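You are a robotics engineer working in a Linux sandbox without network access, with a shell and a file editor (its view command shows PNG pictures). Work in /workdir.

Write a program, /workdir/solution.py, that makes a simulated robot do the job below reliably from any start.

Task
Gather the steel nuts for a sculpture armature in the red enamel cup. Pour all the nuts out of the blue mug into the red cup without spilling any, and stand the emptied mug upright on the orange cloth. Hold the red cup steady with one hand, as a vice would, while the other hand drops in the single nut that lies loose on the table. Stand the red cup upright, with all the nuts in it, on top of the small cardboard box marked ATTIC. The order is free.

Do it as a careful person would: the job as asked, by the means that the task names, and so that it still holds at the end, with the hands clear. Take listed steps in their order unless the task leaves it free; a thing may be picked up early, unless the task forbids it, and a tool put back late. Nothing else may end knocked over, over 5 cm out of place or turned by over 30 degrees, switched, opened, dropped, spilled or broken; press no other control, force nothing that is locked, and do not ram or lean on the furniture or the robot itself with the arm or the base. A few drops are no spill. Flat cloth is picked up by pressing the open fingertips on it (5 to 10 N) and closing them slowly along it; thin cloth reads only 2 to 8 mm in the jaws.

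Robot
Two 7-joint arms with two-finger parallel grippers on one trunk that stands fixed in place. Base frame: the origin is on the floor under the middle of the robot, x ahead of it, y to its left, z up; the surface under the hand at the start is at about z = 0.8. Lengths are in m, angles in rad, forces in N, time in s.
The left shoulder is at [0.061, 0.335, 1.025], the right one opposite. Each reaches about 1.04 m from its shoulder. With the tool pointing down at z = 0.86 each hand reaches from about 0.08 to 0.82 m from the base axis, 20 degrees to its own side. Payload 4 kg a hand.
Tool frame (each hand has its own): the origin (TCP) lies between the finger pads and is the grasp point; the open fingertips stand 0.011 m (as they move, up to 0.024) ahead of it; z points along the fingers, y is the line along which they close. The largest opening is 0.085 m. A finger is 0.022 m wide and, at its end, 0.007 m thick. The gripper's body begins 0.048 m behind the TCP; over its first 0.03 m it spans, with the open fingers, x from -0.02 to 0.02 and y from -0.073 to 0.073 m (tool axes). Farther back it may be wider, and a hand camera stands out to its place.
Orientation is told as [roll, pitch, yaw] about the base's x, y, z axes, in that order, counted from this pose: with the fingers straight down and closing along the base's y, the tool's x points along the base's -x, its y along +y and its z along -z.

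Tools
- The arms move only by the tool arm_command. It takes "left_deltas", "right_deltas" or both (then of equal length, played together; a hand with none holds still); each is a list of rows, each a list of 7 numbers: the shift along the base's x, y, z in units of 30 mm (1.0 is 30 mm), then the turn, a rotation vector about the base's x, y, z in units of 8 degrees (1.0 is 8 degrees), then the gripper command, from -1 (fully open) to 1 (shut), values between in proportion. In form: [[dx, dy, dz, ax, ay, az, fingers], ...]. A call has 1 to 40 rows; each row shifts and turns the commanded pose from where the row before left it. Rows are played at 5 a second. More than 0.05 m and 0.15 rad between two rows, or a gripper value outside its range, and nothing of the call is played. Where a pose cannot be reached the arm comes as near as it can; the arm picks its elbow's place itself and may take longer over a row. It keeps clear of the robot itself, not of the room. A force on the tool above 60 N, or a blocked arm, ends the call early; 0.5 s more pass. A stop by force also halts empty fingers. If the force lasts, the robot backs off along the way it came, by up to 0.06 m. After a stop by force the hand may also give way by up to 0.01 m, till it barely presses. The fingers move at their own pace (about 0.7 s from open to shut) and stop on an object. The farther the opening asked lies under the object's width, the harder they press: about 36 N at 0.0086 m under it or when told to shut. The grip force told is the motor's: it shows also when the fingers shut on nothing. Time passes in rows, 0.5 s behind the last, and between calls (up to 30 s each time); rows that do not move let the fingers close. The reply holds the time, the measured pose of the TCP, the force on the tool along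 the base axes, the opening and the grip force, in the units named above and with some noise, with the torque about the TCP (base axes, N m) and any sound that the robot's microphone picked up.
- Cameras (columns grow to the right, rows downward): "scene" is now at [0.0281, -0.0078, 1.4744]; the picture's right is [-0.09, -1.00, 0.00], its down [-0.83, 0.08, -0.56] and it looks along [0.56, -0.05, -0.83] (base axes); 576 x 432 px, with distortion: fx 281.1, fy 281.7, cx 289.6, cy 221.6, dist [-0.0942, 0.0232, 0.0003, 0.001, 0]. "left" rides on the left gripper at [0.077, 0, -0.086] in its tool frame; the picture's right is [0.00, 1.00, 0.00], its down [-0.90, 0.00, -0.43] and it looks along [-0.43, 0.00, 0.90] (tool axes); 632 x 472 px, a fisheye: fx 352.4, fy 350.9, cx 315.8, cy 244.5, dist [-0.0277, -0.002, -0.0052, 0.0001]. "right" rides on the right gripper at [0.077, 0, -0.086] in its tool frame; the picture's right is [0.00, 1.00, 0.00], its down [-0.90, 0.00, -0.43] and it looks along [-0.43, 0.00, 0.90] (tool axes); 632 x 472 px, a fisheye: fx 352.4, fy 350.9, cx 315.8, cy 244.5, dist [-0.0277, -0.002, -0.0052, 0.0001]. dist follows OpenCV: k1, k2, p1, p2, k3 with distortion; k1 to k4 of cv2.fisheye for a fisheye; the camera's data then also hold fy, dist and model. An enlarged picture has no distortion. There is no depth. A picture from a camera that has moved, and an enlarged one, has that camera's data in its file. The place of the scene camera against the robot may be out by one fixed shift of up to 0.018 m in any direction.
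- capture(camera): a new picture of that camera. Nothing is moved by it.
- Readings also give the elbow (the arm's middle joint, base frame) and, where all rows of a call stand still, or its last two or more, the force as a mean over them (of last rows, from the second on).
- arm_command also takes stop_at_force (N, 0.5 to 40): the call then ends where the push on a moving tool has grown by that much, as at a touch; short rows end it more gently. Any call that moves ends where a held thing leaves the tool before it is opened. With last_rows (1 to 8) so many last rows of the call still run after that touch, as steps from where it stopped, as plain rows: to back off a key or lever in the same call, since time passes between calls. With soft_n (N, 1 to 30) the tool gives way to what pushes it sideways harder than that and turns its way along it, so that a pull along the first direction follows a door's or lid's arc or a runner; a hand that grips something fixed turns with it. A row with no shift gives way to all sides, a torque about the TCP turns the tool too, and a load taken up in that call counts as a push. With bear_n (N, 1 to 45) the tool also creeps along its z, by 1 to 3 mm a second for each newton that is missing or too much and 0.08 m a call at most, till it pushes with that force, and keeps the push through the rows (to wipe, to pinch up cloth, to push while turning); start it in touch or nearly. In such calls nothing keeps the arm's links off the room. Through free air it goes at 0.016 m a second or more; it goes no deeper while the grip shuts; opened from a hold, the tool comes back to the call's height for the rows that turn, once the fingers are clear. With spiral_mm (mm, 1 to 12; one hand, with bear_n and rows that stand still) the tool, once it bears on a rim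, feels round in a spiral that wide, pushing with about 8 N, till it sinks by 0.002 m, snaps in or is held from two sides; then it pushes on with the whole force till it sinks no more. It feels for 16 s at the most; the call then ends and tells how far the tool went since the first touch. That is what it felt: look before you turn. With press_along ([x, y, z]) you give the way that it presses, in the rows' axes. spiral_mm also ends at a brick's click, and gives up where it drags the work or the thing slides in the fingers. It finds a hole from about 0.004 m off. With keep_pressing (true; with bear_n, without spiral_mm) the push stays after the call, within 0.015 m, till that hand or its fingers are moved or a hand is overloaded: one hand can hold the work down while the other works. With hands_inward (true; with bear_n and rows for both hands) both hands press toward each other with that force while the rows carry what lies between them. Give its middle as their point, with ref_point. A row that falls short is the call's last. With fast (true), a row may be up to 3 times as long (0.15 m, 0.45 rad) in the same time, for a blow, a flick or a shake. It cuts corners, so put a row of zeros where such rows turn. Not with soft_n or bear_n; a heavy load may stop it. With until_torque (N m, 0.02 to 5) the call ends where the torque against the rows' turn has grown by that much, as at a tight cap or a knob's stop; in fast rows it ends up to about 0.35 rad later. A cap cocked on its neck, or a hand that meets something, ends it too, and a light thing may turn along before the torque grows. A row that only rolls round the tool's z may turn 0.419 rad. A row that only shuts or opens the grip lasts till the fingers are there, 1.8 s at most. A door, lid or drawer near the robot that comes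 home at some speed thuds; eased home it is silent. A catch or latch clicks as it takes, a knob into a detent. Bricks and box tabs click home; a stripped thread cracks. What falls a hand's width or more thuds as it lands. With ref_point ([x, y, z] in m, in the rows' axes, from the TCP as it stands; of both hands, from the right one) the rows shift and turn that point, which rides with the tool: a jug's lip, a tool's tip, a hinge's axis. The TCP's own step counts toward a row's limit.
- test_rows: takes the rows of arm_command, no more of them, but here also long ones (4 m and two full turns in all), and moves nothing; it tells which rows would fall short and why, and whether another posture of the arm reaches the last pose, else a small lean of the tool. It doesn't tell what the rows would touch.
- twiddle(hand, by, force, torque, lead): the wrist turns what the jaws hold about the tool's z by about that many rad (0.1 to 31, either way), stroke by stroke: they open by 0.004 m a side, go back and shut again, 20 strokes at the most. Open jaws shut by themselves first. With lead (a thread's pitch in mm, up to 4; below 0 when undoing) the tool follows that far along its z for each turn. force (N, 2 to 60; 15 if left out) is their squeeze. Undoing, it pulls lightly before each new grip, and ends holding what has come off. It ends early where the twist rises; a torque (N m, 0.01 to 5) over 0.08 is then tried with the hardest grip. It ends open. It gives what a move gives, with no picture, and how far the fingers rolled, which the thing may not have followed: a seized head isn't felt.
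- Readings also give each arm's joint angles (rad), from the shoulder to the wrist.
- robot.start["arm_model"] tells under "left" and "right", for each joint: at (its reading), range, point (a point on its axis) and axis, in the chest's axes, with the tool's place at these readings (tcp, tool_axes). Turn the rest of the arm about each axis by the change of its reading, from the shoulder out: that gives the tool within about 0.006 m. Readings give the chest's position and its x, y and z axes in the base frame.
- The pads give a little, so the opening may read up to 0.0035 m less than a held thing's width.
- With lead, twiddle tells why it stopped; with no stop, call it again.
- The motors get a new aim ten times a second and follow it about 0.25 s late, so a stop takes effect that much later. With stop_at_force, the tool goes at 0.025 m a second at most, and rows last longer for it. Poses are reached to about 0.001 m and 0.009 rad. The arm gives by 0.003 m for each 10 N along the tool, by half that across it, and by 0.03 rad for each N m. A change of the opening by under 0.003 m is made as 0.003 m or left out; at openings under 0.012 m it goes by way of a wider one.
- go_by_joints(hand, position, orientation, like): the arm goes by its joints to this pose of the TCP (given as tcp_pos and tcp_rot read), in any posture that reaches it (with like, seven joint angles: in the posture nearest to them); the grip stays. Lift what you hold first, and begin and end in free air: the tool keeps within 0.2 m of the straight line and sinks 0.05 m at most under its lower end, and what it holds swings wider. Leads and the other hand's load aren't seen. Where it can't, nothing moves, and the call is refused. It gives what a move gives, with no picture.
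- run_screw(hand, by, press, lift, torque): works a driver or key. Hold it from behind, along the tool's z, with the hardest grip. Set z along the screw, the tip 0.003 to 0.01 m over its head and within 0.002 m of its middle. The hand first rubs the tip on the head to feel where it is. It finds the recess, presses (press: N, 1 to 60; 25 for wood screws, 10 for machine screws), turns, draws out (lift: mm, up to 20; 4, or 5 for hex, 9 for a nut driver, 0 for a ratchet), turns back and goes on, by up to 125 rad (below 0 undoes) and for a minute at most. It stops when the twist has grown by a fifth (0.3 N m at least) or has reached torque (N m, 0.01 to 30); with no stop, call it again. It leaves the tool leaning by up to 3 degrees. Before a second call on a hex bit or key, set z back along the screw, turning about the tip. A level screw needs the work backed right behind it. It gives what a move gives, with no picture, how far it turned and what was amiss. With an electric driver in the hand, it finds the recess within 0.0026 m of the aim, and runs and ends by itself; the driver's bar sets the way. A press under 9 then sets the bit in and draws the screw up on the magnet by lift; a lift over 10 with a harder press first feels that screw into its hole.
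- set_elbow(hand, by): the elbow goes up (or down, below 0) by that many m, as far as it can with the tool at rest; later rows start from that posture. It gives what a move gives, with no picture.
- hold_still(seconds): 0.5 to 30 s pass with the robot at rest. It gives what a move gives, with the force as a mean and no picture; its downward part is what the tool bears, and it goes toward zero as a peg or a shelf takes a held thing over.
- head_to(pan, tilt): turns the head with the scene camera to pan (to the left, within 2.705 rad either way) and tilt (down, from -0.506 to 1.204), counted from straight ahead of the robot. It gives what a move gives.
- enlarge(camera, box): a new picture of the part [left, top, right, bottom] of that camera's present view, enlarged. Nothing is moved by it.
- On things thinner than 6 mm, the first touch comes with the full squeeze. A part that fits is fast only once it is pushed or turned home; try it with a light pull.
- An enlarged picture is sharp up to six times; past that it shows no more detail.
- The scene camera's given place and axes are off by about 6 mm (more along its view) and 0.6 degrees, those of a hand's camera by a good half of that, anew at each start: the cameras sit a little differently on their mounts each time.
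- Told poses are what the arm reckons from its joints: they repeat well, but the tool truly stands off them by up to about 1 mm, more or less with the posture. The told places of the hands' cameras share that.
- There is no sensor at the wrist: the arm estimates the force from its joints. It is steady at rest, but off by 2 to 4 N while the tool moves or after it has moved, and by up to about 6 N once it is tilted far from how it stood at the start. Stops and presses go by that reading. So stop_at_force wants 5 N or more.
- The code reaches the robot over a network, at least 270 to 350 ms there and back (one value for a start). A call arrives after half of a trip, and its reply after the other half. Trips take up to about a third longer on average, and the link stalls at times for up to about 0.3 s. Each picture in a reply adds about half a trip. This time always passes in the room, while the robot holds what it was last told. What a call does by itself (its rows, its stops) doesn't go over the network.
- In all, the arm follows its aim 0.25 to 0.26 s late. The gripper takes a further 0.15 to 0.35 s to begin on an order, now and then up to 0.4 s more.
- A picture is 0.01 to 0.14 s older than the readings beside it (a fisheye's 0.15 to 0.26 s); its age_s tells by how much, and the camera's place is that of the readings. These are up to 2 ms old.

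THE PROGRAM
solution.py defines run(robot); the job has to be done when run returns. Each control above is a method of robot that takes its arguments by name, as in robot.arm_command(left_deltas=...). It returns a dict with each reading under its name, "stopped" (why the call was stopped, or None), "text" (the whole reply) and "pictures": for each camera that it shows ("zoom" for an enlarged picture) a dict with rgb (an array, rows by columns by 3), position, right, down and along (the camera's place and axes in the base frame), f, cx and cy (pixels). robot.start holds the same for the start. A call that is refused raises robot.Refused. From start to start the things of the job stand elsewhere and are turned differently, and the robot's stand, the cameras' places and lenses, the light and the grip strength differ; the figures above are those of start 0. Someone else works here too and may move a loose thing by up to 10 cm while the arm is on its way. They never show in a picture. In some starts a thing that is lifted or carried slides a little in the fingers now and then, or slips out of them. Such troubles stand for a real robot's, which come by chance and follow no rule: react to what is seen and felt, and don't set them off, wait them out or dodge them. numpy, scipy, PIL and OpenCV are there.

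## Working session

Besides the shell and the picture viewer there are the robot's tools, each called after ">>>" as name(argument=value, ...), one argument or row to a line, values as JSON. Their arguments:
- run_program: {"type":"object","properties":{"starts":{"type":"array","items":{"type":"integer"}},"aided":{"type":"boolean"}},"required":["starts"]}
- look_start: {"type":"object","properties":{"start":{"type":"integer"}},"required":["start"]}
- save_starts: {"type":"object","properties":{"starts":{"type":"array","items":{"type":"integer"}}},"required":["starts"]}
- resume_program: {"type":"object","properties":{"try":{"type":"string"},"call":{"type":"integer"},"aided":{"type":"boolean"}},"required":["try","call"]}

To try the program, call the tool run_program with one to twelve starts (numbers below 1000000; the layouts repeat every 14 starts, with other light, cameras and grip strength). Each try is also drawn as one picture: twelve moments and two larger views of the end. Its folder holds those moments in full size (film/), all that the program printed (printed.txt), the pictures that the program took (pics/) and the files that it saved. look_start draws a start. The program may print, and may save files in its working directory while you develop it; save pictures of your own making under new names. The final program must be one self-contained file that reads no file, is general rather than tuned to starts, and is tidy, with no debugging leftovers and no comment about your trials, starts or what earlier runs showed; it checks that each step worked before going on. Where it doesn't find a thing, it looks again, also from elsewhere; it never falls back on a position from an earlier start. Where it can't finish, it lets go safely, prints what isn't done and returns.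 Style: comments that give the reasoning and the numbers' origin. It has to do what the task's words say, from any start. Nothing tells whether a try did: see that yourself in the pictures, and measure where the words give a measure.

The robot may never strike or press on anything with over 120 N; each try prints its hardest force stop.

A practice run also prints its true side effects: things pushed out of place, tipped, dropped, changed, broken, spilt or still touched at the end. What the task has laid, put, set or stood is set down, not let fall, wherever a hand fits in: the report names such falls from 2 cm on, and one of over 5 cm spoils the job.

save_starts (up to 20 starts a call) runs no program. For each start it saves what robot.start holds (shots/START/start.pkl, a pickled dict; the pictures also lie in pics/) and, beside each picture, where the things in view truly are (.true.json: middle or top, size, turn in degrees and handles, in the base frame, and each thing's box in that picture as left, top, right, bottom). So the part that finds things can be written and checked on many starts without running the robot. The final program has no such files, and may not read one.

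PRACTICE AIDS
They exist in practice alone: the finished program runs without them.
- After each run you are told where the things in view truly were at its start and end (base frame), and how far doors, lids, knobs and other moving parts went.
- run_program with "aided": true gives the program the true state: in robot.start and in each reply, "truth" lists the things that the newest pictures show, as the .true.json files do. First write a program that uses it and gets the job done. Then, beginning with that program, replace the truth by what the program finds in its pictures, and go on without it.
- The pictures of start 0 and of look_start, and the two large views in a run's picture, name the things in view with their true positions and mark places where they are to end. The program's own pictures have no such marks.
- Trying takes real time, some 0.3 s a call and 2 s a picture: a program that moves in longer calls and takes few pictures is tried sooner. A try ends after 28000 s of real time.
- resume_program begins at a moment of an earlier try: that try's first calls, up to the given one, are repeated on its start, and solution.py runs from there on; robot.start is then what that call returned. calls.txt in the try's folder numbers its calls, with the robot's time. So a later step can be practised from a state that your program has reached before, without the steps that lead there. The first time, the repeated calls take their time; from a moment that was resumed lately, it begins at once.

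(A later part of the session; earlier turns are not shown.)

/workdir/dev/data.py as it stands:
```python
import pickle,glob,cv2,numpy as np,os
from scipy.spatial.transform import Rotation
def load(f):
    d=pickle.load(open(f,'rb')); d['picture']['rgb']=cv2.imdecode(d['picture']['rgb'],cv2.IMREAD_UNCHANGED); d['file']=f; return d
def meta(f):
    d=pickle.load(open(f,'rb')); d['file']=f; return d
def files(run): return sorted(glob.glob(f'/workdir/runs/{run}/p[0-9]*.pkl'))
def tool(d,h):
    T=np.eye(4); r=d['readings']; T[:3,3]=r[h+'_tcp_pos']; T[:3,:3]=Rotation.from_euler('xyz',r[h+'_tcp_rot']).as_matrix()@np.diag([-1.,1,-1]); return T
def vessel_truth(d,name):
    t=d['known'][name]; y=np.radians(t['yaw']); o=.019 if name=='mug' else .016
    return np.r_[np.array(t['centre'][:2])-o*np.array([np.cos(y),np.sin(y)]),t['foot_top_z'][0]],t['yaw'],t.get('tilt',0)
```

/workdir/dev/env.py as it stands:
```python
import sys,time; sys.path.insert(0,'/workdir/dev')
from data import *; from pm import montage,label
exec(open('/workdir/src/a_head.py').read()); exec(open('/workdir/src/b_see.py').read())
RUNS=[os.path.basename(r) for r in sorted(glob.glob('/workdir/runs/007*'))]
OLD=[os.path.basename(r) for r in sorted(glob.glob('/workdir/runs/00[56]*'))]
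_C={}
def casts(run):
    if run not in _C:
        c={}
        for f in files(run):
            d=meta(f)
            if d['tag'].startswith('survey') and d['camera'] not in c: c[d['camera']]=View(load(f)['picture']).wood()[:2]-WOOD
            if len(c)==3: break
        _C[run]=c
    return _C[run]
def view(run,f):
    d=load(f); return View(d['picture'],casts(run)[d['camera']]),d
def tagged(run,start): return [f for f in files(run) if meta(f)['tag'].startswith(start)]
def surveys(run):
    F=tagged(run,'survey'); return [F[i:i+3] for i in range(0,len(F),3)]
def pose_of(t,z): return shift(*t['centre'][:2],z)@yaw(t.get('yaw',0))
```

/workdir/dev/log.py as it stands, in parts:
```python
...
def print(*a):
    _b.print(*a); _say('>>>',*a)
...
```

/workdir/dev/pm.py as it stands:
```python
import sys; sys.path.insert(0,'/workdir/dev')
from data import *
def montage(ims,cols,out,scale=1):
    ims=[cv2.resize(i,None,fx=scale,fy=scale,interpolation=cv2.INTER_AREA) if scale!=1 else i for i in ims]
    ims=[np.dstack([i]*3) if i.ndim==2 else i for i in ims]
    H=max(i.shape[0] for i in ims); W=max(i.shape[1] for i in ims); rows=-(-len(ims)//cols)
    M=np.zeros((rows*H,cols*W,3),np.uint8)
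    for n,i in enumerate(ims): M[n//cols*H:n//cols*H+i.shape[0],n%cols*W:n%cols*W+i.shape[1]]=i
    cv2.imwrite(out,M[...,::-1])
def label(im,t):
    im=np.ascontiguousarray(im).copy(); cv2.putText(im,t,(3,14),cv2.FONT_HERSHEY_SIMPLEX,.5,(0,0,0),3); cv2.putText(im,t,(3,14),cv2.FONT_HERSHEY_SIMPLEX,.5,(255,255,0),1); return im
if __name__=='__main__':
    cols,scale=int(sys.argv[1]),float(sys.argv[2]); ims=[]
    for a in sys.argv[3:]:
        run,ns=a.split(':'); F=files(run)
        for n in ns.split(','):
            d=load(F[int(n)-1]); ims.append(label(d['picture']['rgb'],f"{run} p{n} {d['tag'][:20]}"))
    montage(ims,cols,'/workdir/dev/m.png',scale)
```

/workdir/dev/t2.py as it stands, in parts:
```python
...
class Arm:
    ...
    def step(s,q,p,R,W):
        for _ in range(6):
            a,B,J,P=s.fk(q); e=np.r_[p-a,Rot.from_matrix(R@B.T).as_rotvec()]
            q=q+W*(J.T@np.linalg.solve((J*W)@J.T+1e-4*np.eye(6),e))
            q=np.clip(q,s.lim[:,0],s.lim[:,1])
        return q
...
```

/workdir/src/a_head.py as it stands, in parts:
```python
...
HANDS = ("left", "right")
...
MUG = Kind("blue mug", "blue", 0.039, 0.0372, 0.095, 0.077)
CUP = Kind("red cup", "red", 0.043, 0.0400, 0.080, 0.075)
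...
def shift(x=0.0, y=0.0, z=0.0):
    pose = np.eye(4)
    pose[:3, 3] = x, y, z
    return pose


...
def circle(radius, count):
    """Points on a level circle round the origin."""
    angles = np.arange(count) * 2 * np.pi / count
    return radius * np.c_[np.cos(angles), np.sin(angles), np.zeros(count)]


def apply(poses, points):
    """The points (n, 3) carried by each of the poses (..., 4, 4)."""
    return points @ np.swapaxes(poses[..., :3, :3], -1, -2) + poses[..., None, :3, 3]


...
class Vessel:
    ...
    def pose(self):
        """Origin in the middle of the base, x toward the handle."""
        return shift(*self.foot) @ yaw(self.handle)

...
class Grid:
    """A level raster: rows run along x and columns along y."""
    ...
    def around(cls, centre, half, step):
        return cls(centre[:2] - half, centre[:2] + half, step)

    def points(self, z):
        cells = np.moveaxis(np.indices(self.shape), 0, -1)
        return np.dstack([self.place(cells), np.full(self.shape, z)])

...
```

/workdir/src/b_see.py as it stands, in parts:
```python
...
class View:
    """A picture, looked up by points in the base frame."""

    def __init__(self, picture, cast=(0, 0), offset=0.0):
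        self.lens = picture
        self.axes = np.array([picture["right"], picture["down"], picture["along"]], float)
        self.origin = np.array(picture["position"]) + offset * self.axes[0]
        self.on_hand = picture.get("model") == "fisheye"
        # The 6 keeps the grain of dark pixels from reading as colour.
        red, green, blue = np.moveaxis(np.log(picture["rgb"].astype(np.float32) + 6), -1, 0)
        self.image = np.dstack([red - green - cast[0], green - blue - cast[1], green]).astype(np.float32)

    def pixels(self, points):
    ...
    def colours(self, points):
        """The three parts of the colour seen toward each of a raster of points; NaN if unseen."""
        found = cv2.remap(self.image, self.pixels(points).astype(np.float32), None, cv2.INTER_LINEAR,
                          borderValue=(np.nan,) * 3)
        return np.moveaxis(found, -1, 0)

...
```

View /workdir/dev/m.png

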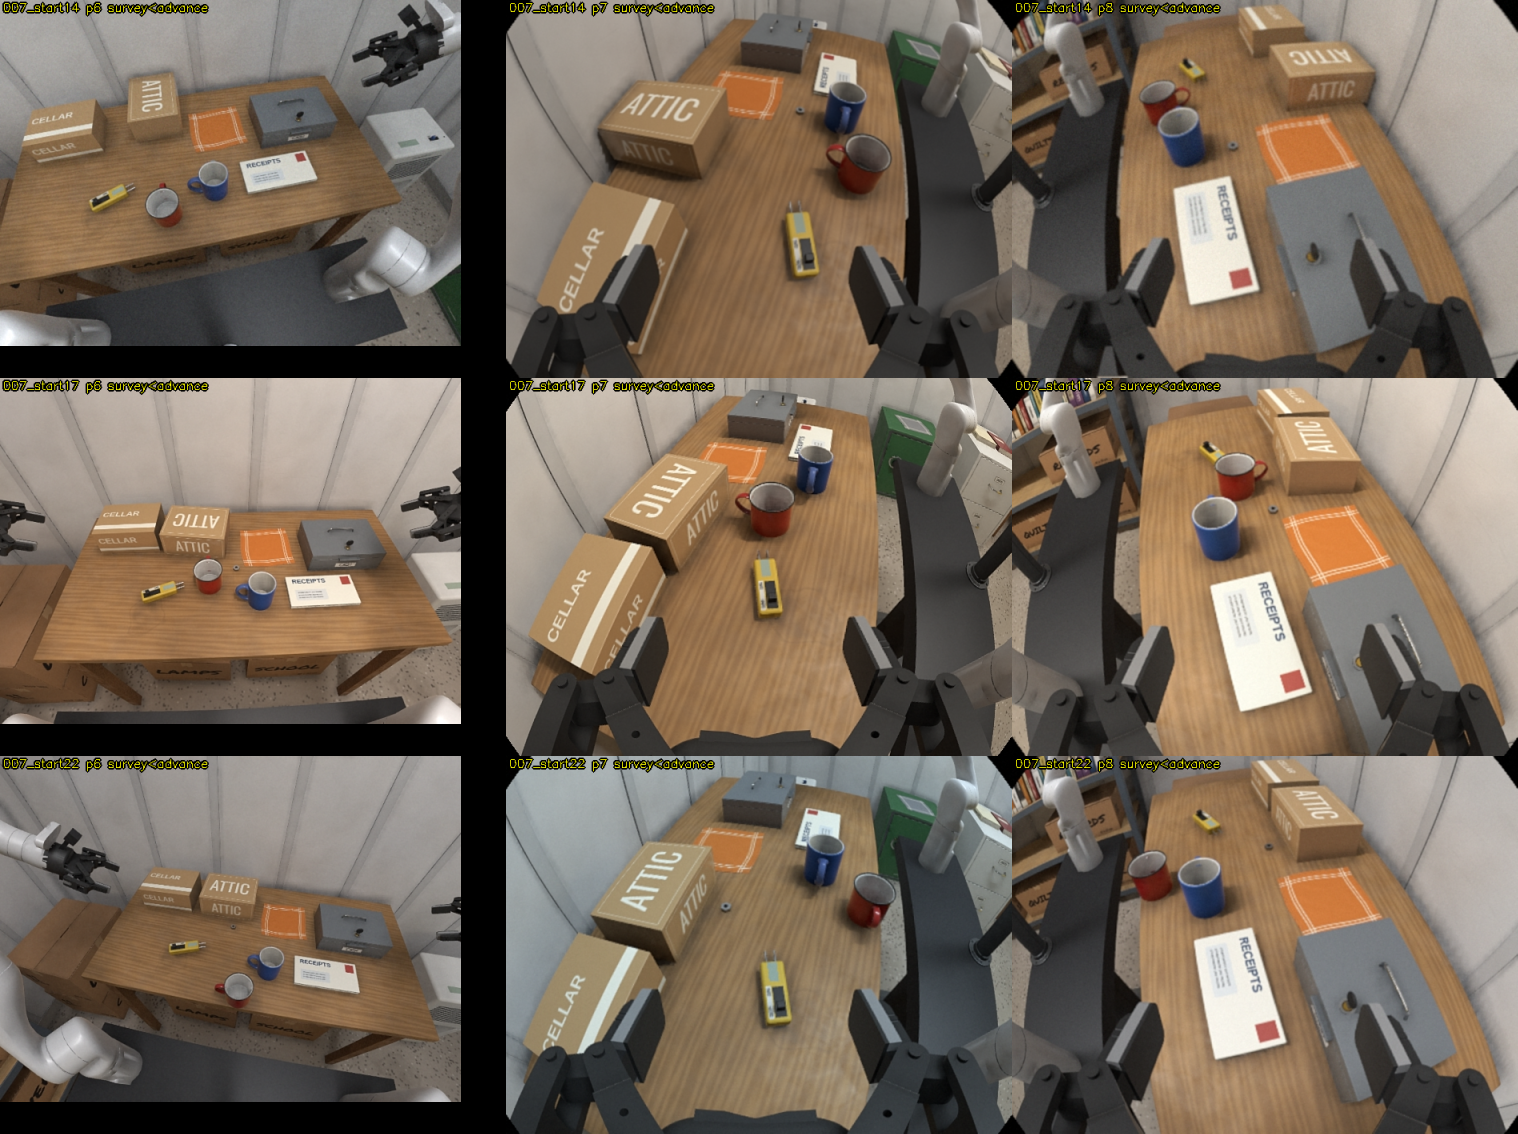

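```bash
cd /workdir; python3 dev/pm.py 4 0.6 007_start14:9,10,11,12,13,16,18,20,26,29,30,34,35,36,37,41,42,43,44,45,46,47,48,50
```

```text
(no output)
```

View /workdir/dev/m.png

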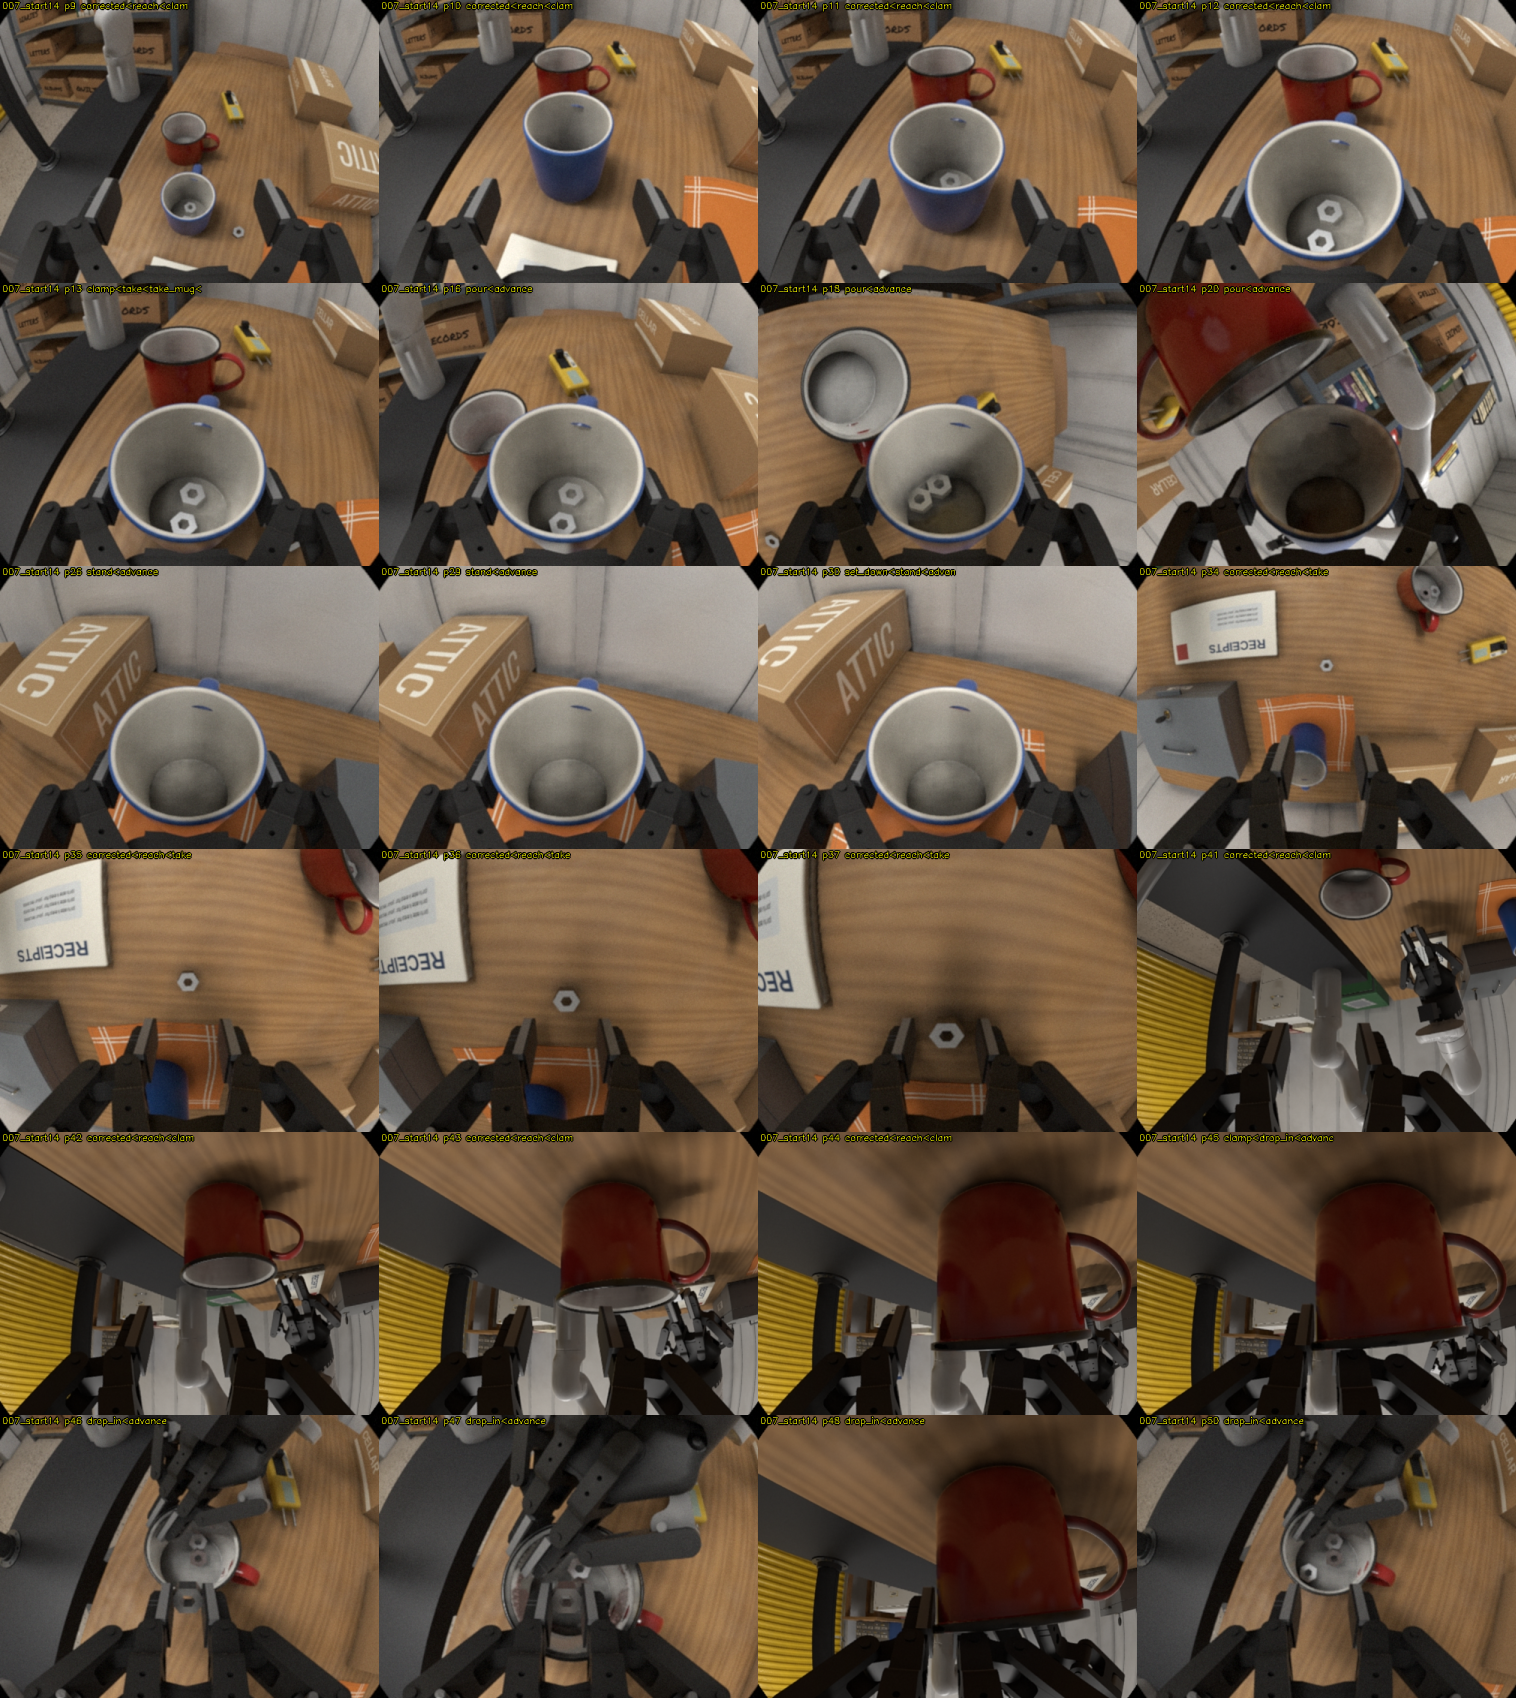

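```bash
cd /workdir; cat >> src/b_see.py <<'E'


def sign(margin, width):
    """-1 to 1 as the margin goes from -width to width; 0 where nothing is seen."""
    return np.nan_to_num(np.clip(margin / width, -1, 1))


def glazed(colours, kind):
    """Whether colours are the vessel's own: red reads about (1, 0.4), blue (-0.35, -0.5)."""
    redness, yellowness, _ = colours
    if kind is CUP:
        return sign(np.minimum(redness - 0.55, redness - yellowness - 0.1), 0.15)
    return sign(-redness - yellowness - 0.25, 0.2)


class Outline:
    """What the rays of one view that pass near a point say about a vessel there."""

    def __init__(self, view, kind, point, reach):
        self.kind, self.origin = kind, view.origin
        ahead = point - view.origin
        across = np.linalg.svd(ahead[None])[2][1:]
        steps = np.linspace(-1, 1, 90) * (0.085 + reach)
        rays = ahead + np.stack(np.meshgrid(steps, steps), axis=-1) @ across
        redness, yellowness, light = colours = view.colours(view.origin + rays)
        self.rays, self.blur = rays.reshape(-1, 3), 2 * (steps[1] - steps[0])
        # What is dark may be a finger in the way, and speaks only weakly against the vessel.
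        lit = sign(light + np.maximum(redness, 0) - np.log(60), 0.3)
        weakest = -0.6 - 0.4 * lit
        self.wall = np.maximum(glazed(colours, kind), weakest).ravel()
        pale = sign(0.25 - np.abs(redness + yellowness - 0.15), 0.15)
        self.mouth = np.maximum(np.minimum(pale, lit), weakest).ravel()
        self.seen = ~np.isnan(light).ravel()

    def cover(self, pose):
        """How far each ray meets the outer wall, and the mouth, of the vessel at pose."""
        kind = self.kind
        eye, rays = (self.origin - pose[:3, 3]) @ pose[:3, :3], self.rays @ pose[:3, :3]
        to_base, to_rim = (np.array([[0], [kind.height]]) - eye[2]) / (rays[:, 2] + 1e-12)
        nearest = -rays[:, :2] @ eye[:2] / (rays[:, :2] ** 2).sum(axis=1)

        def within(along):
            off_axis = np.hypot(eye[0] + along * rays[:, 0], eye[1] + along * rays[:, 1])
            return np.clip((kind.white_radius - off_axis) / self.blur + 0.5, 0, 1)

        body = within(np.clip(nearest, np.minimum(to_base, to_rim), np.maximum(to_base, to_rim)))
        mouth = within(to_rim) * (eye[2] > kind.height)
        return body - mouth, mouth

    def agreement(self, pose):
        wall, mouth = self.cover(pose)
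        return (wall @ self.wall + mouth @ self.mouth) * self.blur ** 2

    def share(self, pose):
        """The agreement of the wall and of the whole, as shares of what a clear view would give."""
        wall, mouth = self.cover(pose)
        return wall @ self.wall / (wall.sum() + 1), (wall @ self.wall + mouth @ self.mouth) / ((wall + mouth).sum() + 1)


def climb(score, start, step):
    """The nearby maximum of score, to a twentieth of the first step."""
    simplex = start + np.r_[np.zeros((1, len(start))), np.eye(len(start)) * step]
    return optimize.minimize(lambda x: -score(x), start, method="Nelder-Mead",
                             options=dict(initial_simplex=simplex, xatol=step / 20, fatol=np.inf)).x


def fit_vessel(views, kind, foot, reach):
    """Where the vessel stands, within reach of foot and at its level; and how well it fits there."""
    outlines = [Outline(view, kind, foot + [0, 0, kind.height / 2], reach) for view in views]

    def score(place):
        return sum(outline.agreement(shift(*place, foot[2])) for outline in outlines)

    start = max(Grid.around(foot, reach, 0.015).points(0)[..., :2].reshape(-1, 2), key=score)
    foot = np.r_[climb(score, start, 0.005), foot[2]]
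    return foot, [o.share(shift(*foot)) for o in outlines]
E
cat > dev/t12.py <<'E'
exec(open('/workdir/dev/env.py').read())
from collections import defaultdict
S=defaultdict(list); t0=time.time(); n=0
for run in RUNS:
    seq=defaultdict(int); prev=None
    for f in files(run):
        m=meta(f); tag=m['tag']
        k=k+1 if tag==prev else 0; prev=tag
        jobs=[]
        if tag.startswith('survey'): jobs=[(MUG,'survey '+m['camera']),(CUP,'survey '+m['camera'])]
        elif tag.startswith('corrected') and 'take_mug' in tag: jobs=[(MUG,f'reach{k}')]
        elif tag.startswith('corrected') and 'take_cup' in tag: jobs=[(CUP,f'take{k}')]
        elif tag.startswith('corrected') and 'drop_in' in tag: jobs=[(CUP,f'hold{k}')]
        elif tag.startswith('clamp'): jobs=[(MUG if 'take_mug' in tag else CUP,'clamp'+tag[5:11])]
        for kind,name in jobs:
            v,d=view(run,f); nm='mug' if kind is MUG else 'enamel mug'
            if nm not in [t['name'] for t in d['truth']]: continue
            foot=vessel_truth(d,nm)[0]
            p,q=fit_vessel([v],kind,foot+[.006,-.007,0],.015); n+=1
            a=foot-v.origin; a[2]=0; a/=np.linalg.norm(a); e=(p-foot)*1000
            S[kind.name,name].append([e@a,e@[-a[1],a[0],0],*q[0]])
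            if np.linalg.norm(e)>(25 if m['camera']=='scene' else 10): print('  ',run,os.path.basename(f),kind.name,name,np.round(e),np.round(q,2))
print((time.time()-t0)/n)
for k in sorted(S):
    A=np.array(S[k]); print(k,len(A),'mean',np.round(A[:,:2].mean(0),1),'sd',np.round(A[:,:2].std(0),1),'max',np.round(abs(A[:,:2]).max(0),1),'share min',np.round(A[:,2:].min(0),2),'med',np.round(np.median(A[:,2:],0),2))
E
time python3 dev/t12.py
```

```text
   007_start14 p032_left.pkl blue mug survey left [  7. -13.   0.] [[0.77 0.81]]
   007_start14 p052_left.pkl blue mug survey left [  7. -13.   0.] [[0.76 0.81]]
   007_start14 p070_left.pkl blue mug survey left [  7. -13.   0.] [[0.75 0.8 ]]
   007_start15 p007_left.pkl blue mug survey left [ 5. -9.  0.] [[0.71 0.77]]
   007_start15 p008_right.pkl blue mug survey right [ 3. 16.  0.] [[0.82 0.87]]
   007_start15 p008_right.pkl red cup survey right [ 4. 14.  0.] [[0.07 0.37]]
   007_start15 p031_scene.pkl blue mug survey scene [31. -9.  0.] [[0.65 0.76]]
   007_start15 p032_left.pkl blue mug survey left [ 16. -18.   0.] [[0.8  0.84]]
   007_start15 p033_right.pkl blue mug survey right [14. 10.  0.] [[0.69 0.8 ]]
   007_start15 p033_right.pkl red cup survey right [ 4. 12.  0.] [[0.76 0.83]]
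   007_start15 p041_scene.pkl blue mug survey scene [31. -9.  0.] [[0.65 0.76]]
   007_start15 p042_left.pkl blue mug survey left [ 16. -18.   0.] [[0.8  0.84]]
   007_start15 p043_right.pkl blue mug survey right [14. 11.  0.] [[0.67 0.79]]
   007_start15 p043_right.pkl red cup survey right [ 4. 12.  0.] [[0.75 0.83]]
   007_start15 p051_left.pkl red cup hold0 [-0. 12.  0.] [[0.27 0.55]]
   007_start15 p052_left.pkl red cup hold1 [ 0. 12.  0.] [[0.64 0.73]]
   007_start15 p053_left.pkl red cup hold2 [-1. 10.  0.] [[0.65 0.69]]
   007_start15 p061_scene.pkl blue mug survey scene [31. -9.  0.] [[0.65 0.76]]
   007_start15 p062_left.pkl blue mug survey left [ 16. -18.   0.] [[0.8  0.84]]
   007_start15 p063_right.pkl blue mug survey right [14. 11.  0.] [[0.68 0.79]]
   007_start15 p063_right.pkl red cup survey right [ 4. 12.  0.] [[0.75 0.83]]
   007_start15 p079_scene.pkl blue mug survey scene [31. -9.  0.] [[0.65 0.76]]
   007_start15 p079_scene.pkl red cup survey scene [32. -1.  0.] [[0.65 0.75]]
   007_start15 p080_left.pkl blue mug survey left [ 16. -18.   0.] [[0.8  0.84]]
   007_start15 p080_left.pkl red cup survey left [15. -4.  0.] [[0.73 0.81]]
   007_start15 p081_right.pkl blue mug survey right [14. 11.  0.] [[0.68 0.79]]
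   007_start15 p081_right.pkl red cup survey right [17. 21.  0.] [[0.72 0.78]]
   007_start16 p006_scene.pkl blue mug survey scene [27. -9.  0.] [[0.63 0.8 ]]
   007_start16 p007_left.pkl blue mug survey left [  0. -17.   0.] [[0.72 0.78]]
   007_start16 p031_scene.pkl blue mug survey scene [ 34. -14.   0.] [[0.6  0.74]]
   007_start16 p032_left.pkl blue mug survey left [  8. -24.   0.] [[0.67 0.75]]
   007_start16 p051_scene.pkl blue mug survey scene [ 34. -14.   0.] [[0.6  0.74]]
   007_start16 p052_left.pkl blue mug survey left [  9. -22.   0.] [[0.67 0.75]]
   007_start16 p069_scene.pkl blue mug survey scene [ 34. -14.   0.] [[0.6  0.74]]
   007_start16 p069_scene.pkl red cup survey scene [ 31. -11.   0.] [[0.66 0.77]]
   007_start16 p070_left.pkl blue mug survey left [  9. -22.   0.] [[0.67 0.75]]
   007_start16 p070_left.pkl red cup survey left [  9. -11.   0.] [[0.72 0.8 ]]
   007_start18 p008_right.pkl blue mug survey right [-8. 10.  0.] [[0.87 0.89]]
   007_start18 p042_left.pkl red cup hold1 [-0. 12.  0.] [[0.67 0.7 ]]
   007_start18 p043_left.pkl red cup hold2 [-1. 10.  0.] [[0.65 0.69]]
   007_start18 p053_right.pkl red cup survey right [-8.  7.  0.] [[0.8  0.86]]
   007_start18 p071_right.pkl red cup survey right [-5. 10.  0.] [[0.74 0.8 ]]
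   007_start19 p007_left.pkl blue mug survey left [  2. -13.   0.] [[0.71 0.79]]
   007_start19 p032_left.pkl blue mug survey left [  9. -17.   0.] [[0.77 0.82]]
   007_start19 p033_right.pkl blue mug survey right [6. 9. 0.] [[0.62 0.76]]
   007_start19 p041_left.pkl red cup hold0 [ 1. 11.  0.] [[0.46 0.6 ]]
   007_start19 p042_left.pkl red cup hold1 [ 2. 14.  0.] [[0.59 0.68]]
   007_start19 p043_left.pkl red cup hold2 [ 0. 15.  0.] [[0.51 0.58]]
   007_start19 p052_left.pkl blue mug survey left [  9. -16.   0.] [[0.78 0.83]]
   007_start19 p053_right.pkl blue mug survey right [6. 8. 0.] [[0.62 0.76]]
   007_start19 p054_left.pkl red cup take0 [ 4. 10.  0.] [[0.58 0.67]]
   007_start19 p055_left.pkl red cup take1 [ 6. 12.  0.] [[0.63 0.71]]
   007_start19 p056_left.pkl red cup take2 [ 6. 13.  0.] [[0.58 0.65]]
   007_start19 p070_left.pkl blue mug survey left [  9. -17.   0.] [[0.78 0.83]]
   007_start19 p070_left.pkl red cup survey left [ 5. -9.  0.] [[0.68 0.78]]
   007_start19 p071_right.pkl blue mug survey right [6. 8. 0.] [[0.62 0.77]]
   007_start19 p071_right.pkl red cup survey right [ 5. 12.  0.] [[0.66 0.74]]
   007_start21 p008_right.pkl blue mug survey right [-4. 10.  0.] [[0.83 0.88]]
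   007_start21 p032_left.pkl blue mug survey left [ 5. -9.  0.] [[0.75 0.81]]
   007_start21 p033_right.pkl blue mug survey right [5. 9. 0.] [[0.73 0.82]]
   007_start21 p052_left.pkl blue mug survey left [  4. -12.   0.] [[0.76 0.81]]
   007_start21 p070_left.pkl blue mug survey left [ 5. -9.  0.] [[0.74 0.8 ]]
   007_start21 p071_right.pkl red cup survey right [ 4. 15.  0.] [[0.77 0.82]]
   007_start22 p032_left.pkl blue mug survey left [  6. -10.   0.] [[0.72 0.79]]
   007_start22 p043_left.pkl red cup hold2 [-2. 11.  0.] [[0.66 0.7 ]]
   007_start22 p052_left.pkl blue mug survey left [  6. -10.   0.] [[0.72 0.78]]
   007_start22 p070_left.pkl blue mug survey left [  6. -10.   0.] [[0.72 0.78]]
   007_start24 p008_right.pkl blue mug survey right [-7.  7.  0.] [[0.86 0.87]]
   007_start24 p032_left.pkl blue mug survey left [ 12. -12.   0.] [[0.18 0.39]]
   007_start24 p042_left.pkl red cup hold1 [-1. 11.  0.] [[0.59 0.68]]
   007_start24 p052_left.pkl blue mug survey left [ 12. -14.   0.] [[0.17 0.38]]
   007_start24 p053_right.pkl red cup survey right [-8.  6.  0.] [[0.8  0.86]]
   007_start24 p055_left.pkl red cup take1 [ 3. 10.  0.] [[0.61 0.71]]
   007_start24 p056_left.pkl red cup take2 [ 4. 10.  0.] [[0.62 0.64]]
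   007_start24 p070_left.pkl blue mug survey left [ 12. -14.   0.] [[0.17 0.38]]
   007_start24 p071_right.pkl red cup survey right [-0. 12.  0.] [[0.75 0.81]]
   007_start25 p008_right.pkl blue mug survey right [-6. 10.  0.] [[0.83 0.88]]
   007_start25 p070_left.pkl red cup survey left [-7.  8.  0.] [[0.59 0.73]]
   007_start25 p071_right.pkl red cup survey right [ 6. 11.  0.] [[0.76 0.8 ]]
   007_start26 p052_left.pkl blue mug survey left [ -3. -16.   0.] [[0.75 0.81]]
   007_start26 p070_left.pkl blue mug survey left [ -2. -16.   0.] [[0.75 0.81]]
0.07110783218834471
('blue mug', 'clamp<take<') 12 mean [-0.7  1.1] sd [3.1 2.2] max [5.3 4.1] share min [-0.4   0.75] med [-0.13  0.87]
('blue mug', 'reach0') 12 mean [1.7 1.4] sd [2.8 2.3] max [5.8 4.2] share min [-0.55  0.46] med [-0.44  0.53]
('blue mug', 'reach1') 12 mean [2.3 1.2] sd [2.9 2.1] max [8.9 4.4] share min [-0.3   0.49] med [0.55 0.74]
('blue mug', 'reach2') 12 mean [0.8 1. ] sd [2.8 2.1] max [6.  3.9] share min [-0.55  0.5 ] med [-0.37  0.56]
('blue mug', 'reach3') 12 mean [-1.   1.2] sd [3.3 2.2] max [5.6 3.7] share min [-0.41  0.77] med [-0.08  0.86]
('blue mug', 'survey left') 49 mean [10.5  1.9] sd [8.3 3.8] max [25.6  7.9] share min [0.02 0.27] med [0.72 0.78]
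('blue mug', 'survey right') 49 mean [7.4 1.4] sd [4.8 2.6] max [17.5  5.4] share min [0.52 0.71] med [0.7 0.8]
('blue mug', 'survey scene') 49 mean [9.7 3.6] sd [13.1  7.1] max [36.2 15.3] share min [0.45 0.73] med [0.61 0.76]
('red cup', 'clamp<drop_') 12 mean [ 0.2 -1. ] sd [4.6 1.6] max [8.6 3.3] share min [0.61 0.61] med [0.76 0.74]
('red cup', 'clamp<take<') 12 mean [-1.2 -0.1] sd [4.2 2.4] max [7.4 4.8] share min [0.61 0.57] med [0.73 0.66]
('red cup', 'hold0') 12 mean [-5.7 -0.2] sd [4.5 2.3] max [12.3  5.1] share min [0.27 0.49] med [0.48 0.61]
('red cup', 'hold1') 12 mean [-5.4 -1.3] sd [6.  2.1] max [13.9  4.5] share min [0.59 0.68] med [0.73 0.78]
('red cup', 'hold2') 12 mean [-4.5 -1.4] sd [6.4 2.2] max [14.4  5.3] share min [0.51 0.58] med [0.7  0.72]
('red cup', 'hold3') 12 mean [ 0.2 -0.9] sd [4.6 1.9] max [8.2 4.2] share min [0.64 0.64] med [0.77 0.76]
('red cup', 'survey left') 49 mean [0.6 2.2] sd [5.  3.6] max [14.3  8.9] share min [0.33 0.44] med [0.62 0.73]
('red cup', 'survey right') 49 mean [5.  2.2] sd [6.7 3.5] max [27.   7.8] share min [-0.23  0.19] med [0.73 0.81]
('red cup', 'survey scene') 49 mean [2.6 2.9] sd [10.8  8.8] max [31.6 18. ] share min [-0.13  0.52] med [0.37 0.68]
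('red cup', 'take0') 12 mean [-3.8  0. ] sd [3.6 3.4] max [10.   6.7] share min [0.3  0.51] med [0.47 0.63]
('red cup', 'take1') 12 mean [-3.9 -0.5] sd [4.1 2.7] max [12.9  6.4] share min [0.61 0.56] med [0.65 0.73]
('red cup', 'take2') 12 mean [-4.  -0.6] sd [4.1 2.8] max [13.3  6.3] share min [0.58 0.62] med [0.68 0.71]
('red cup', 'take3') 12 mean [-1.  -0.3] sd [3.9 2.6] max [6.1 5.9] share min [0.56 0.49] med [0.72 0.64]
real	0m34.601s
user	0m32.530s
sys	0m2.120s
```

```bash
cd /workdir; cat > dev/t13.py <<'E'
exec(open('/workdir/dev/env.py').read())
ims=[]
for run,n in [(RUNS[0],4),(RUNS[0],7),(RUNS[1],2),(RUNS[1],8),(RUNS[2],3),(RUNS[5],7)]:
    v,d=view(run,files(run)[n-1]); T=tool(d,d['camera']); im=d['picture']['rgb'][220:440,60:580]
    im=(255*(im/255.)**.7).astype(np.uint8)
    im=cv2.resize(im,None,fx=3,fy=3,interpolation=cv2.INTER_CUBIC)
    for s in (1,-1):
        P=np.array([[x,s*.0425,z] for x,z in [(.011,-.0265),(.011,.011),(-.011,.011),(-.011,-.0265)]])
        px=(v.pixels(apply(T,P))-[60,220]+.5)*3-.5
        for p in px: cv2.circle(im,tuple(np.round(p).astype(int)),3,(255,0,0),-1)
    ims.append(np.hstack([im[:,:520],im[:,-520:]]))
montage(ims,2,'/workdir/dev/m.png',.8)
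E
python3 dev/t13.py
```

```text
(no output)
```

View /workdir/dev/m.png

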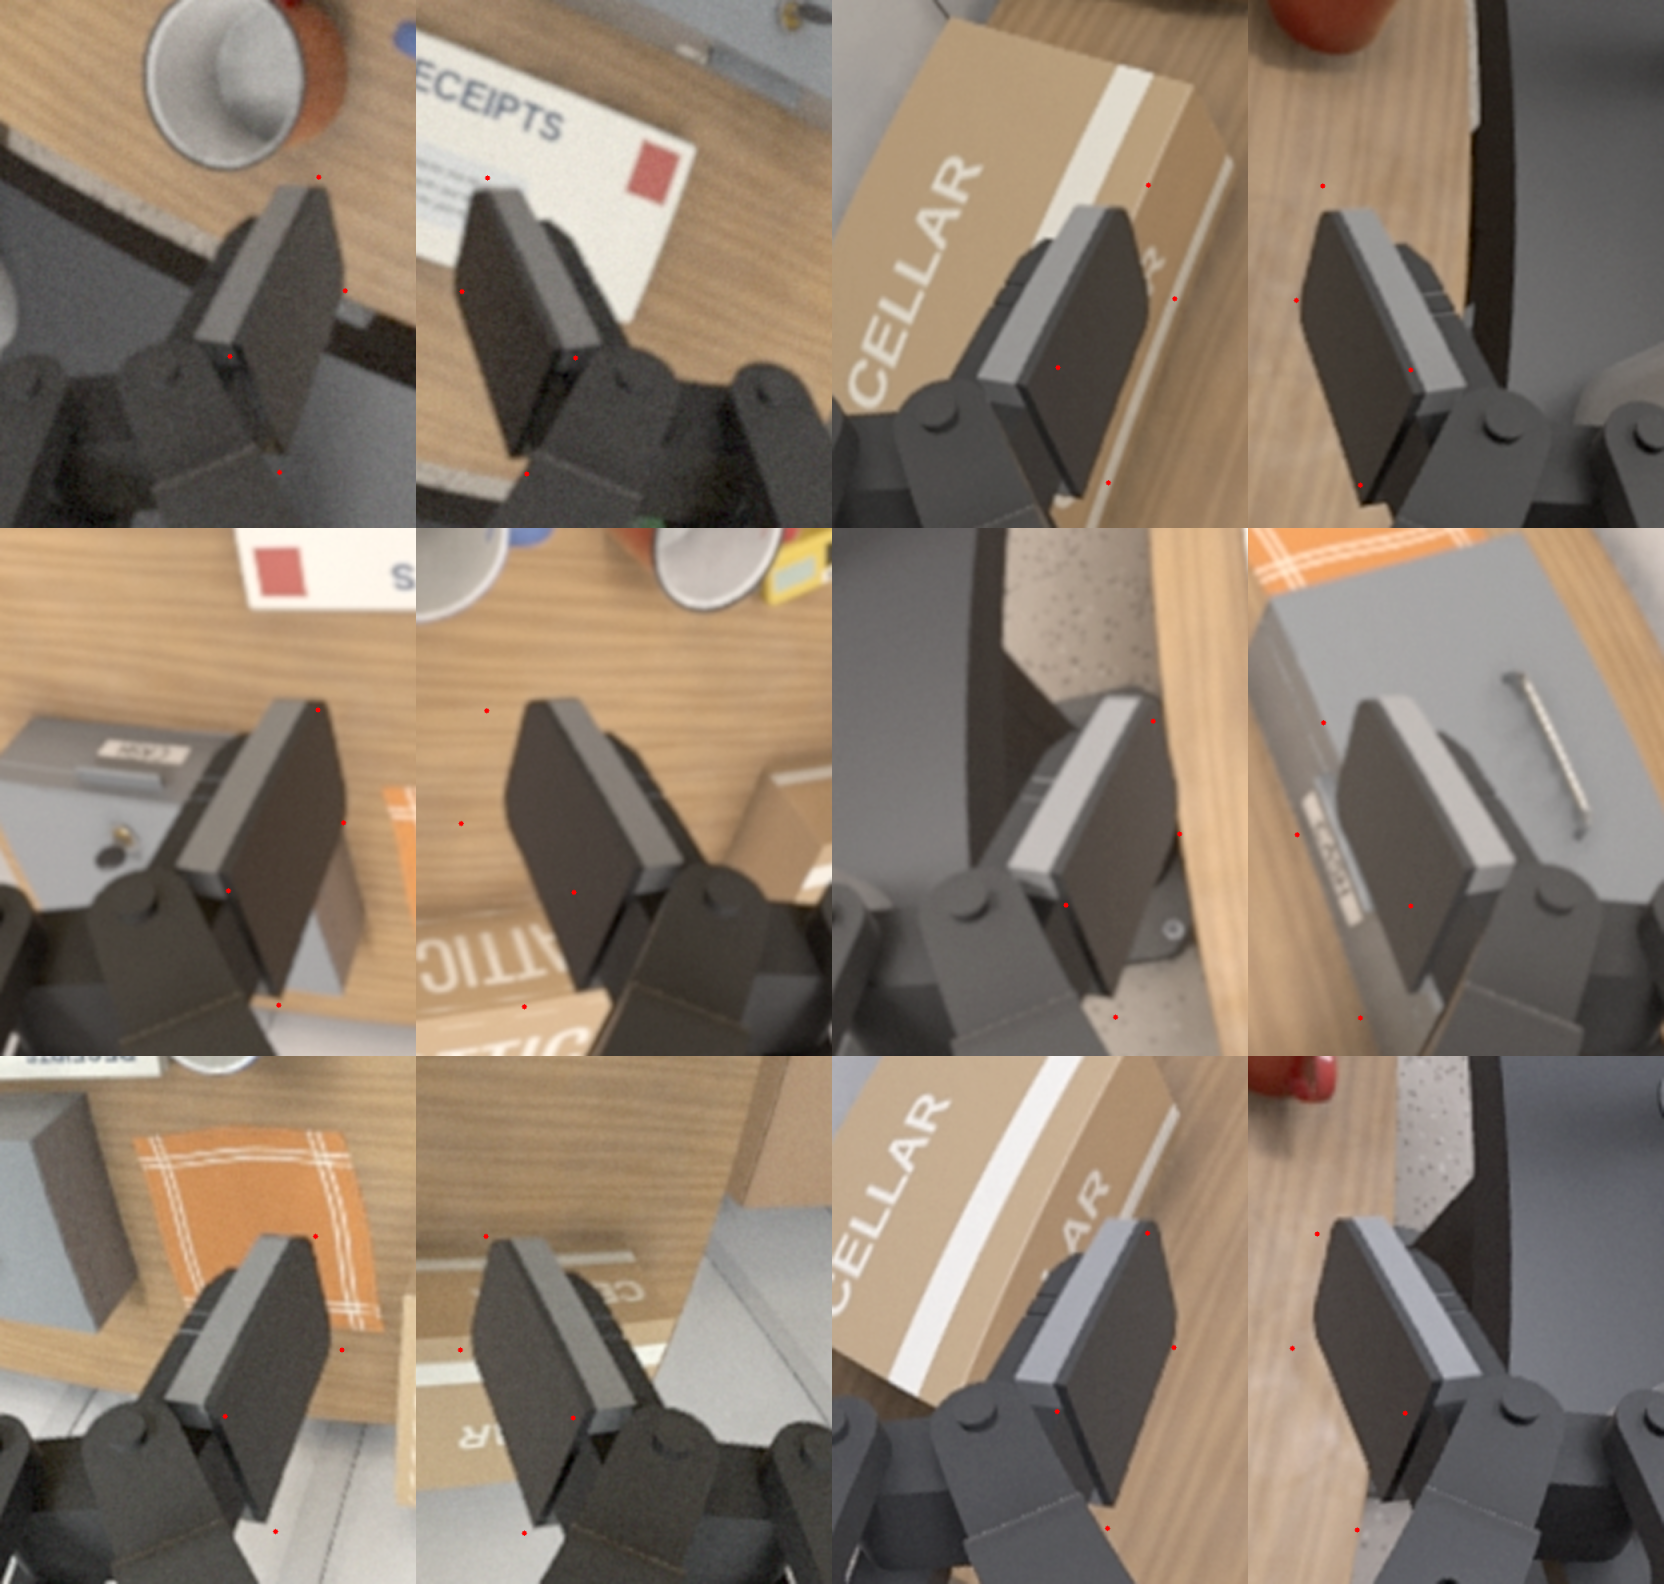

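```bash
cd /workdir; python3 - <<'E'
s=open('src/b_see.py').read()
s=s.replace("def __init__(self, picture, cast=(0, 0), offset=0.0):","def __init__(self, picture, cast=(0, 0), offset=(0, 0, 0)):")
s=s.replace("+ offset * self.axes[0]","+ offset @ self.axes")
s=s.replace('''def fit_vessel(''','''def mount_error(view, tool):
    """How far a hand's camera sits from its told place, in its own axes.

    The side of each open finger is a light strip between the dark pad and the dark
    links, 44 to 49.5 mm from the middle, and begins 25 mm behind the TCP.
    """
    inner = [(0.044, z, 1, 0) for z in np.linspace(-0.022, 0.007, 6)]
    outer = [(0.0495, z, -1, 0) for z in np.linspace(-0.022, -0.005, 6)]
    root = [(y, -0.025, 0, 1) for y in np.linspace(0.045, 0.0485, 6)]
    pairs = np.array([[(0.011, side * (y + step * dy), z + step * dz)
                       for y, z, dy, dz in inner + outer + root for side in (1, -1)] for step in (0.001, -0.001)])

    def contrast(offsets):
        points = apply(tool, pairs.reshape(-1, 3)) - np.reshape(offsets, (-1, 1, 3)) @ view.axes
        inside, outside = np.split(view.colours(points)[2], 2, axis=1)
        return np.tanh((inside - outside) / 0.5).mean(axis=1)

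    offsets = np.array(list(product(np.linspace(-0.0105, 0.0105, 15), repeat=3)))
    best = climb(lambda offset: contrast(offset)[0], offsets[contrast(offsets).argmax()], 0.001)
    return best, contrast(best)[0]


def fit_vessel(''')
open('src/b_see.py','w').write(s)
E
cat > dev/t14.py <<'E'
exec(open('/workdir/dev/env.py').read())
A=[]
for run in RUNS:
    for h in HANDS:
        out=[]
        for f in files(run):
            m=meta(f)
            if m['camera']==h and m['tag'] in('start','','survey<advance') and m['readings'][h+'_finger_gap']>.084:
                d=load(f); o,c=mount_error(View(d['picture']),tool(d,h)); out.append((np.round(o*1000,1).tolist(),round(float(c),2)))
        print(run,h,out[:4]); A.append(out[2][0])
print(np.mean(A,0),np.std(A,0))
E
time python3 dev/t14.py
```

```text
007_start14 left [([2.8, -1.6, 7.6], 0.93), ([1.1, -2.1, 6.0], 0.95), ([1.8, -1.8, 5.9], 0.95), ([1.9, -1.7, 5.9], 0.95)]
007_start14 right [([1.8, -0.3, -3.0], 0.95), ([0.9, -1.2, -3.9], 0.94), ([1.3, -0.7, -3.1], 0.92), ([1.4, -0.8, -2.8], 0.92)]
007_start15 left [([0.5, 1.0, 6.1], 0.94), ([2.3, 2.0, 6.0], 0.96), ([2.1, 0.6, 5.5], 0.96), ([2.0, 0.5, 5.7], 0.96)]
007_start15 right [([-3.9, 3.8, 8.3], 0.94), ([-2.5, 5.4, 8.0], 0.95), ([-3.1, 5.3, 7.9], 0.92), ([-3.4, 5.3, 7.9], 0.93)]
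007_start16 left [([-0.4, 1.2, 4.0], 0.94), ([1.7, 0.6, 3.6], 0.96), ([1.1, 0.6, 3.6], 0.95), ([1.2, 0.4, 4.1], 0.95)]
007_start16 right [([1.1, -5.3, -2.9], 0.95), ([2.5, -4.8, -3.4], 0.96), ([1.9, -4.3, -3.1], 0.94), ([1.9, -4.3, -2.9], 0.94)]
007_start17 left [([1.2, -1.5, -4.9], 0.96), ([1.9, -0.4, -5.9], 0.96), ([2.4, -0.4, -5.3], 0.96), ([2.0, -0.8, -5.9], 0.96)]
007_start17 right [([-1.2, -3.6, 4.7], 0.95), ([-1.9, -2.8, 4.6], 0.95), ([-2.3, -2.9, 5.5], 0.91), ([-2.0, -2.8, 5.0], 0.91)]
007_start18 left [([-0.1, 0.7, 3.6], 0.93), ([2.3, -0.4, 2.2], 0.96), ([1.7, -0.8, 2.9], 0.95), ([1.7, -0.9, 2.9], 0.95)]
007_start18 right [([2.8, 0.8, 4.3], 0.95), ([5.0, 2.3, 2.8], 0.95), ([3.3, 2.1, 3.9], 0.93), ([3.6, 2.4, 3.9], 0.93)]
007_start19 left [([-1.6, 5.2, 3.6], 0.94), ([-1.7, 3.3, 2.1], 0.96), ([-2.1, 3.1, 2.3], 0.95), ([-1.9, 3.6, 2.5], 0.95)]
007_start19 right [([-1.8, 1.0, 1.8], 0.96), ([-1.1, -0.3, 1.0], 0.95), ([-1.1, 0.9, 1.6], 0.93), ([-0.7, 1.1, 2.0], 0.93)]
007_start21 left [([-1.1, 0.2, 6.8], 0.95), ([-2.3, 0.7, 6.3], 0.95), ([-1.8, 1.2, 5.8], 0.95), ([-1.8, 1.1, 6.0], 0.95)]
007_start21 right [([2.4, -0.9, 9.1], 0.96), ([1.4, -1.3, 8.1], 0.95), ([1.7, -1.1, 9.2], 0.93), ([1.5, -1.3, 9.2], 0.93)]
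007_start22 left [([1.7, 3.1, 2.2], 0.94), ([0.2, 2.8, 0.7], 0.96), ([0.7, 3.3, 0.4], 0.95), ([0.7, 3.1, 1.3], 0.95)]
007_start22 right [([3.3, -2.5, 9.4], 0.96), ([2.4, -3.4, 8.5], 0.96), ([2.4, -3.2, 9.6], 0.94), ([2.5, -3.1, 9.5], 0.94)]
007_start24 left [([1.6, 0.1, -1.1], 0.94), ([4.3, 1.8, -1.9], 0.96), ([4.2, 0.4, -1.4], 0.95), ([4.0, 0.9, -0.9], 0.95)]
007_start24 right [([0.9, -2.7, 9.6], 0.96), ([0.4, -1.1, 9.4], 0.95), ([0.0, -1.1, 9.6], 0.93), ([0.3, -0.8, 9.9], 0.93)]
007_start25 left [([-0.3, -2.2, 2.0], 0.94), ([-1.1, -5.1, 0.5], 0.96), ([-1.7, -4.1, 0.8], 0.95), ([-1.8, -3.9, 1.0], 0.95)]
007_start25 right [([2.7, -2.8, 10.0], 0.95), ([4.3, -3.4, 9.2], 0.96), ([3.7, -2.8, 9.7], 0.94), ([3.7, -2.8, 9.5], 0.94)]
007_start26 left [([-1.2, -0.2, -0.7], 0.93), ([-2.9, -2.1, -1.4], 0.96), ([-2.6, -1.1, -1.9], 0.96), ([-2.5, -1.3, -1.9], 0.96)]
007_start26 right [([3.0, -0.9, 1.0], 0.96), ([3.2, -2.1, -0.3], 0.96), ([3.6, -1.6, 0.8], 0.94), ([3.4, -1.0, 0.8], 0.94)]
007_start27 left [([-0.8, -3.6, 0.5], 0.95), ([-1.2, -2.7, -0.4], 0.96), ([-0.5, -2.7, -0.6], 0.95), ([-0.4, -2.7, -0.5], 0.95)]
007_start27 right [([2.3, -0.9, 3.7], 0.96), ([1.6, -0.4, 2.7], 0.96), ([1.7, -0.8, 4.2], 0.93), ([1.1, -0.6, 4.3], 0.94)]
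[ 0.76666667 -0.49583333  3.075     ] [2.13671607 2.33335937 4.30225232]
real	0m15.054s
user	0m7.961s
sys	0m7.321s
```

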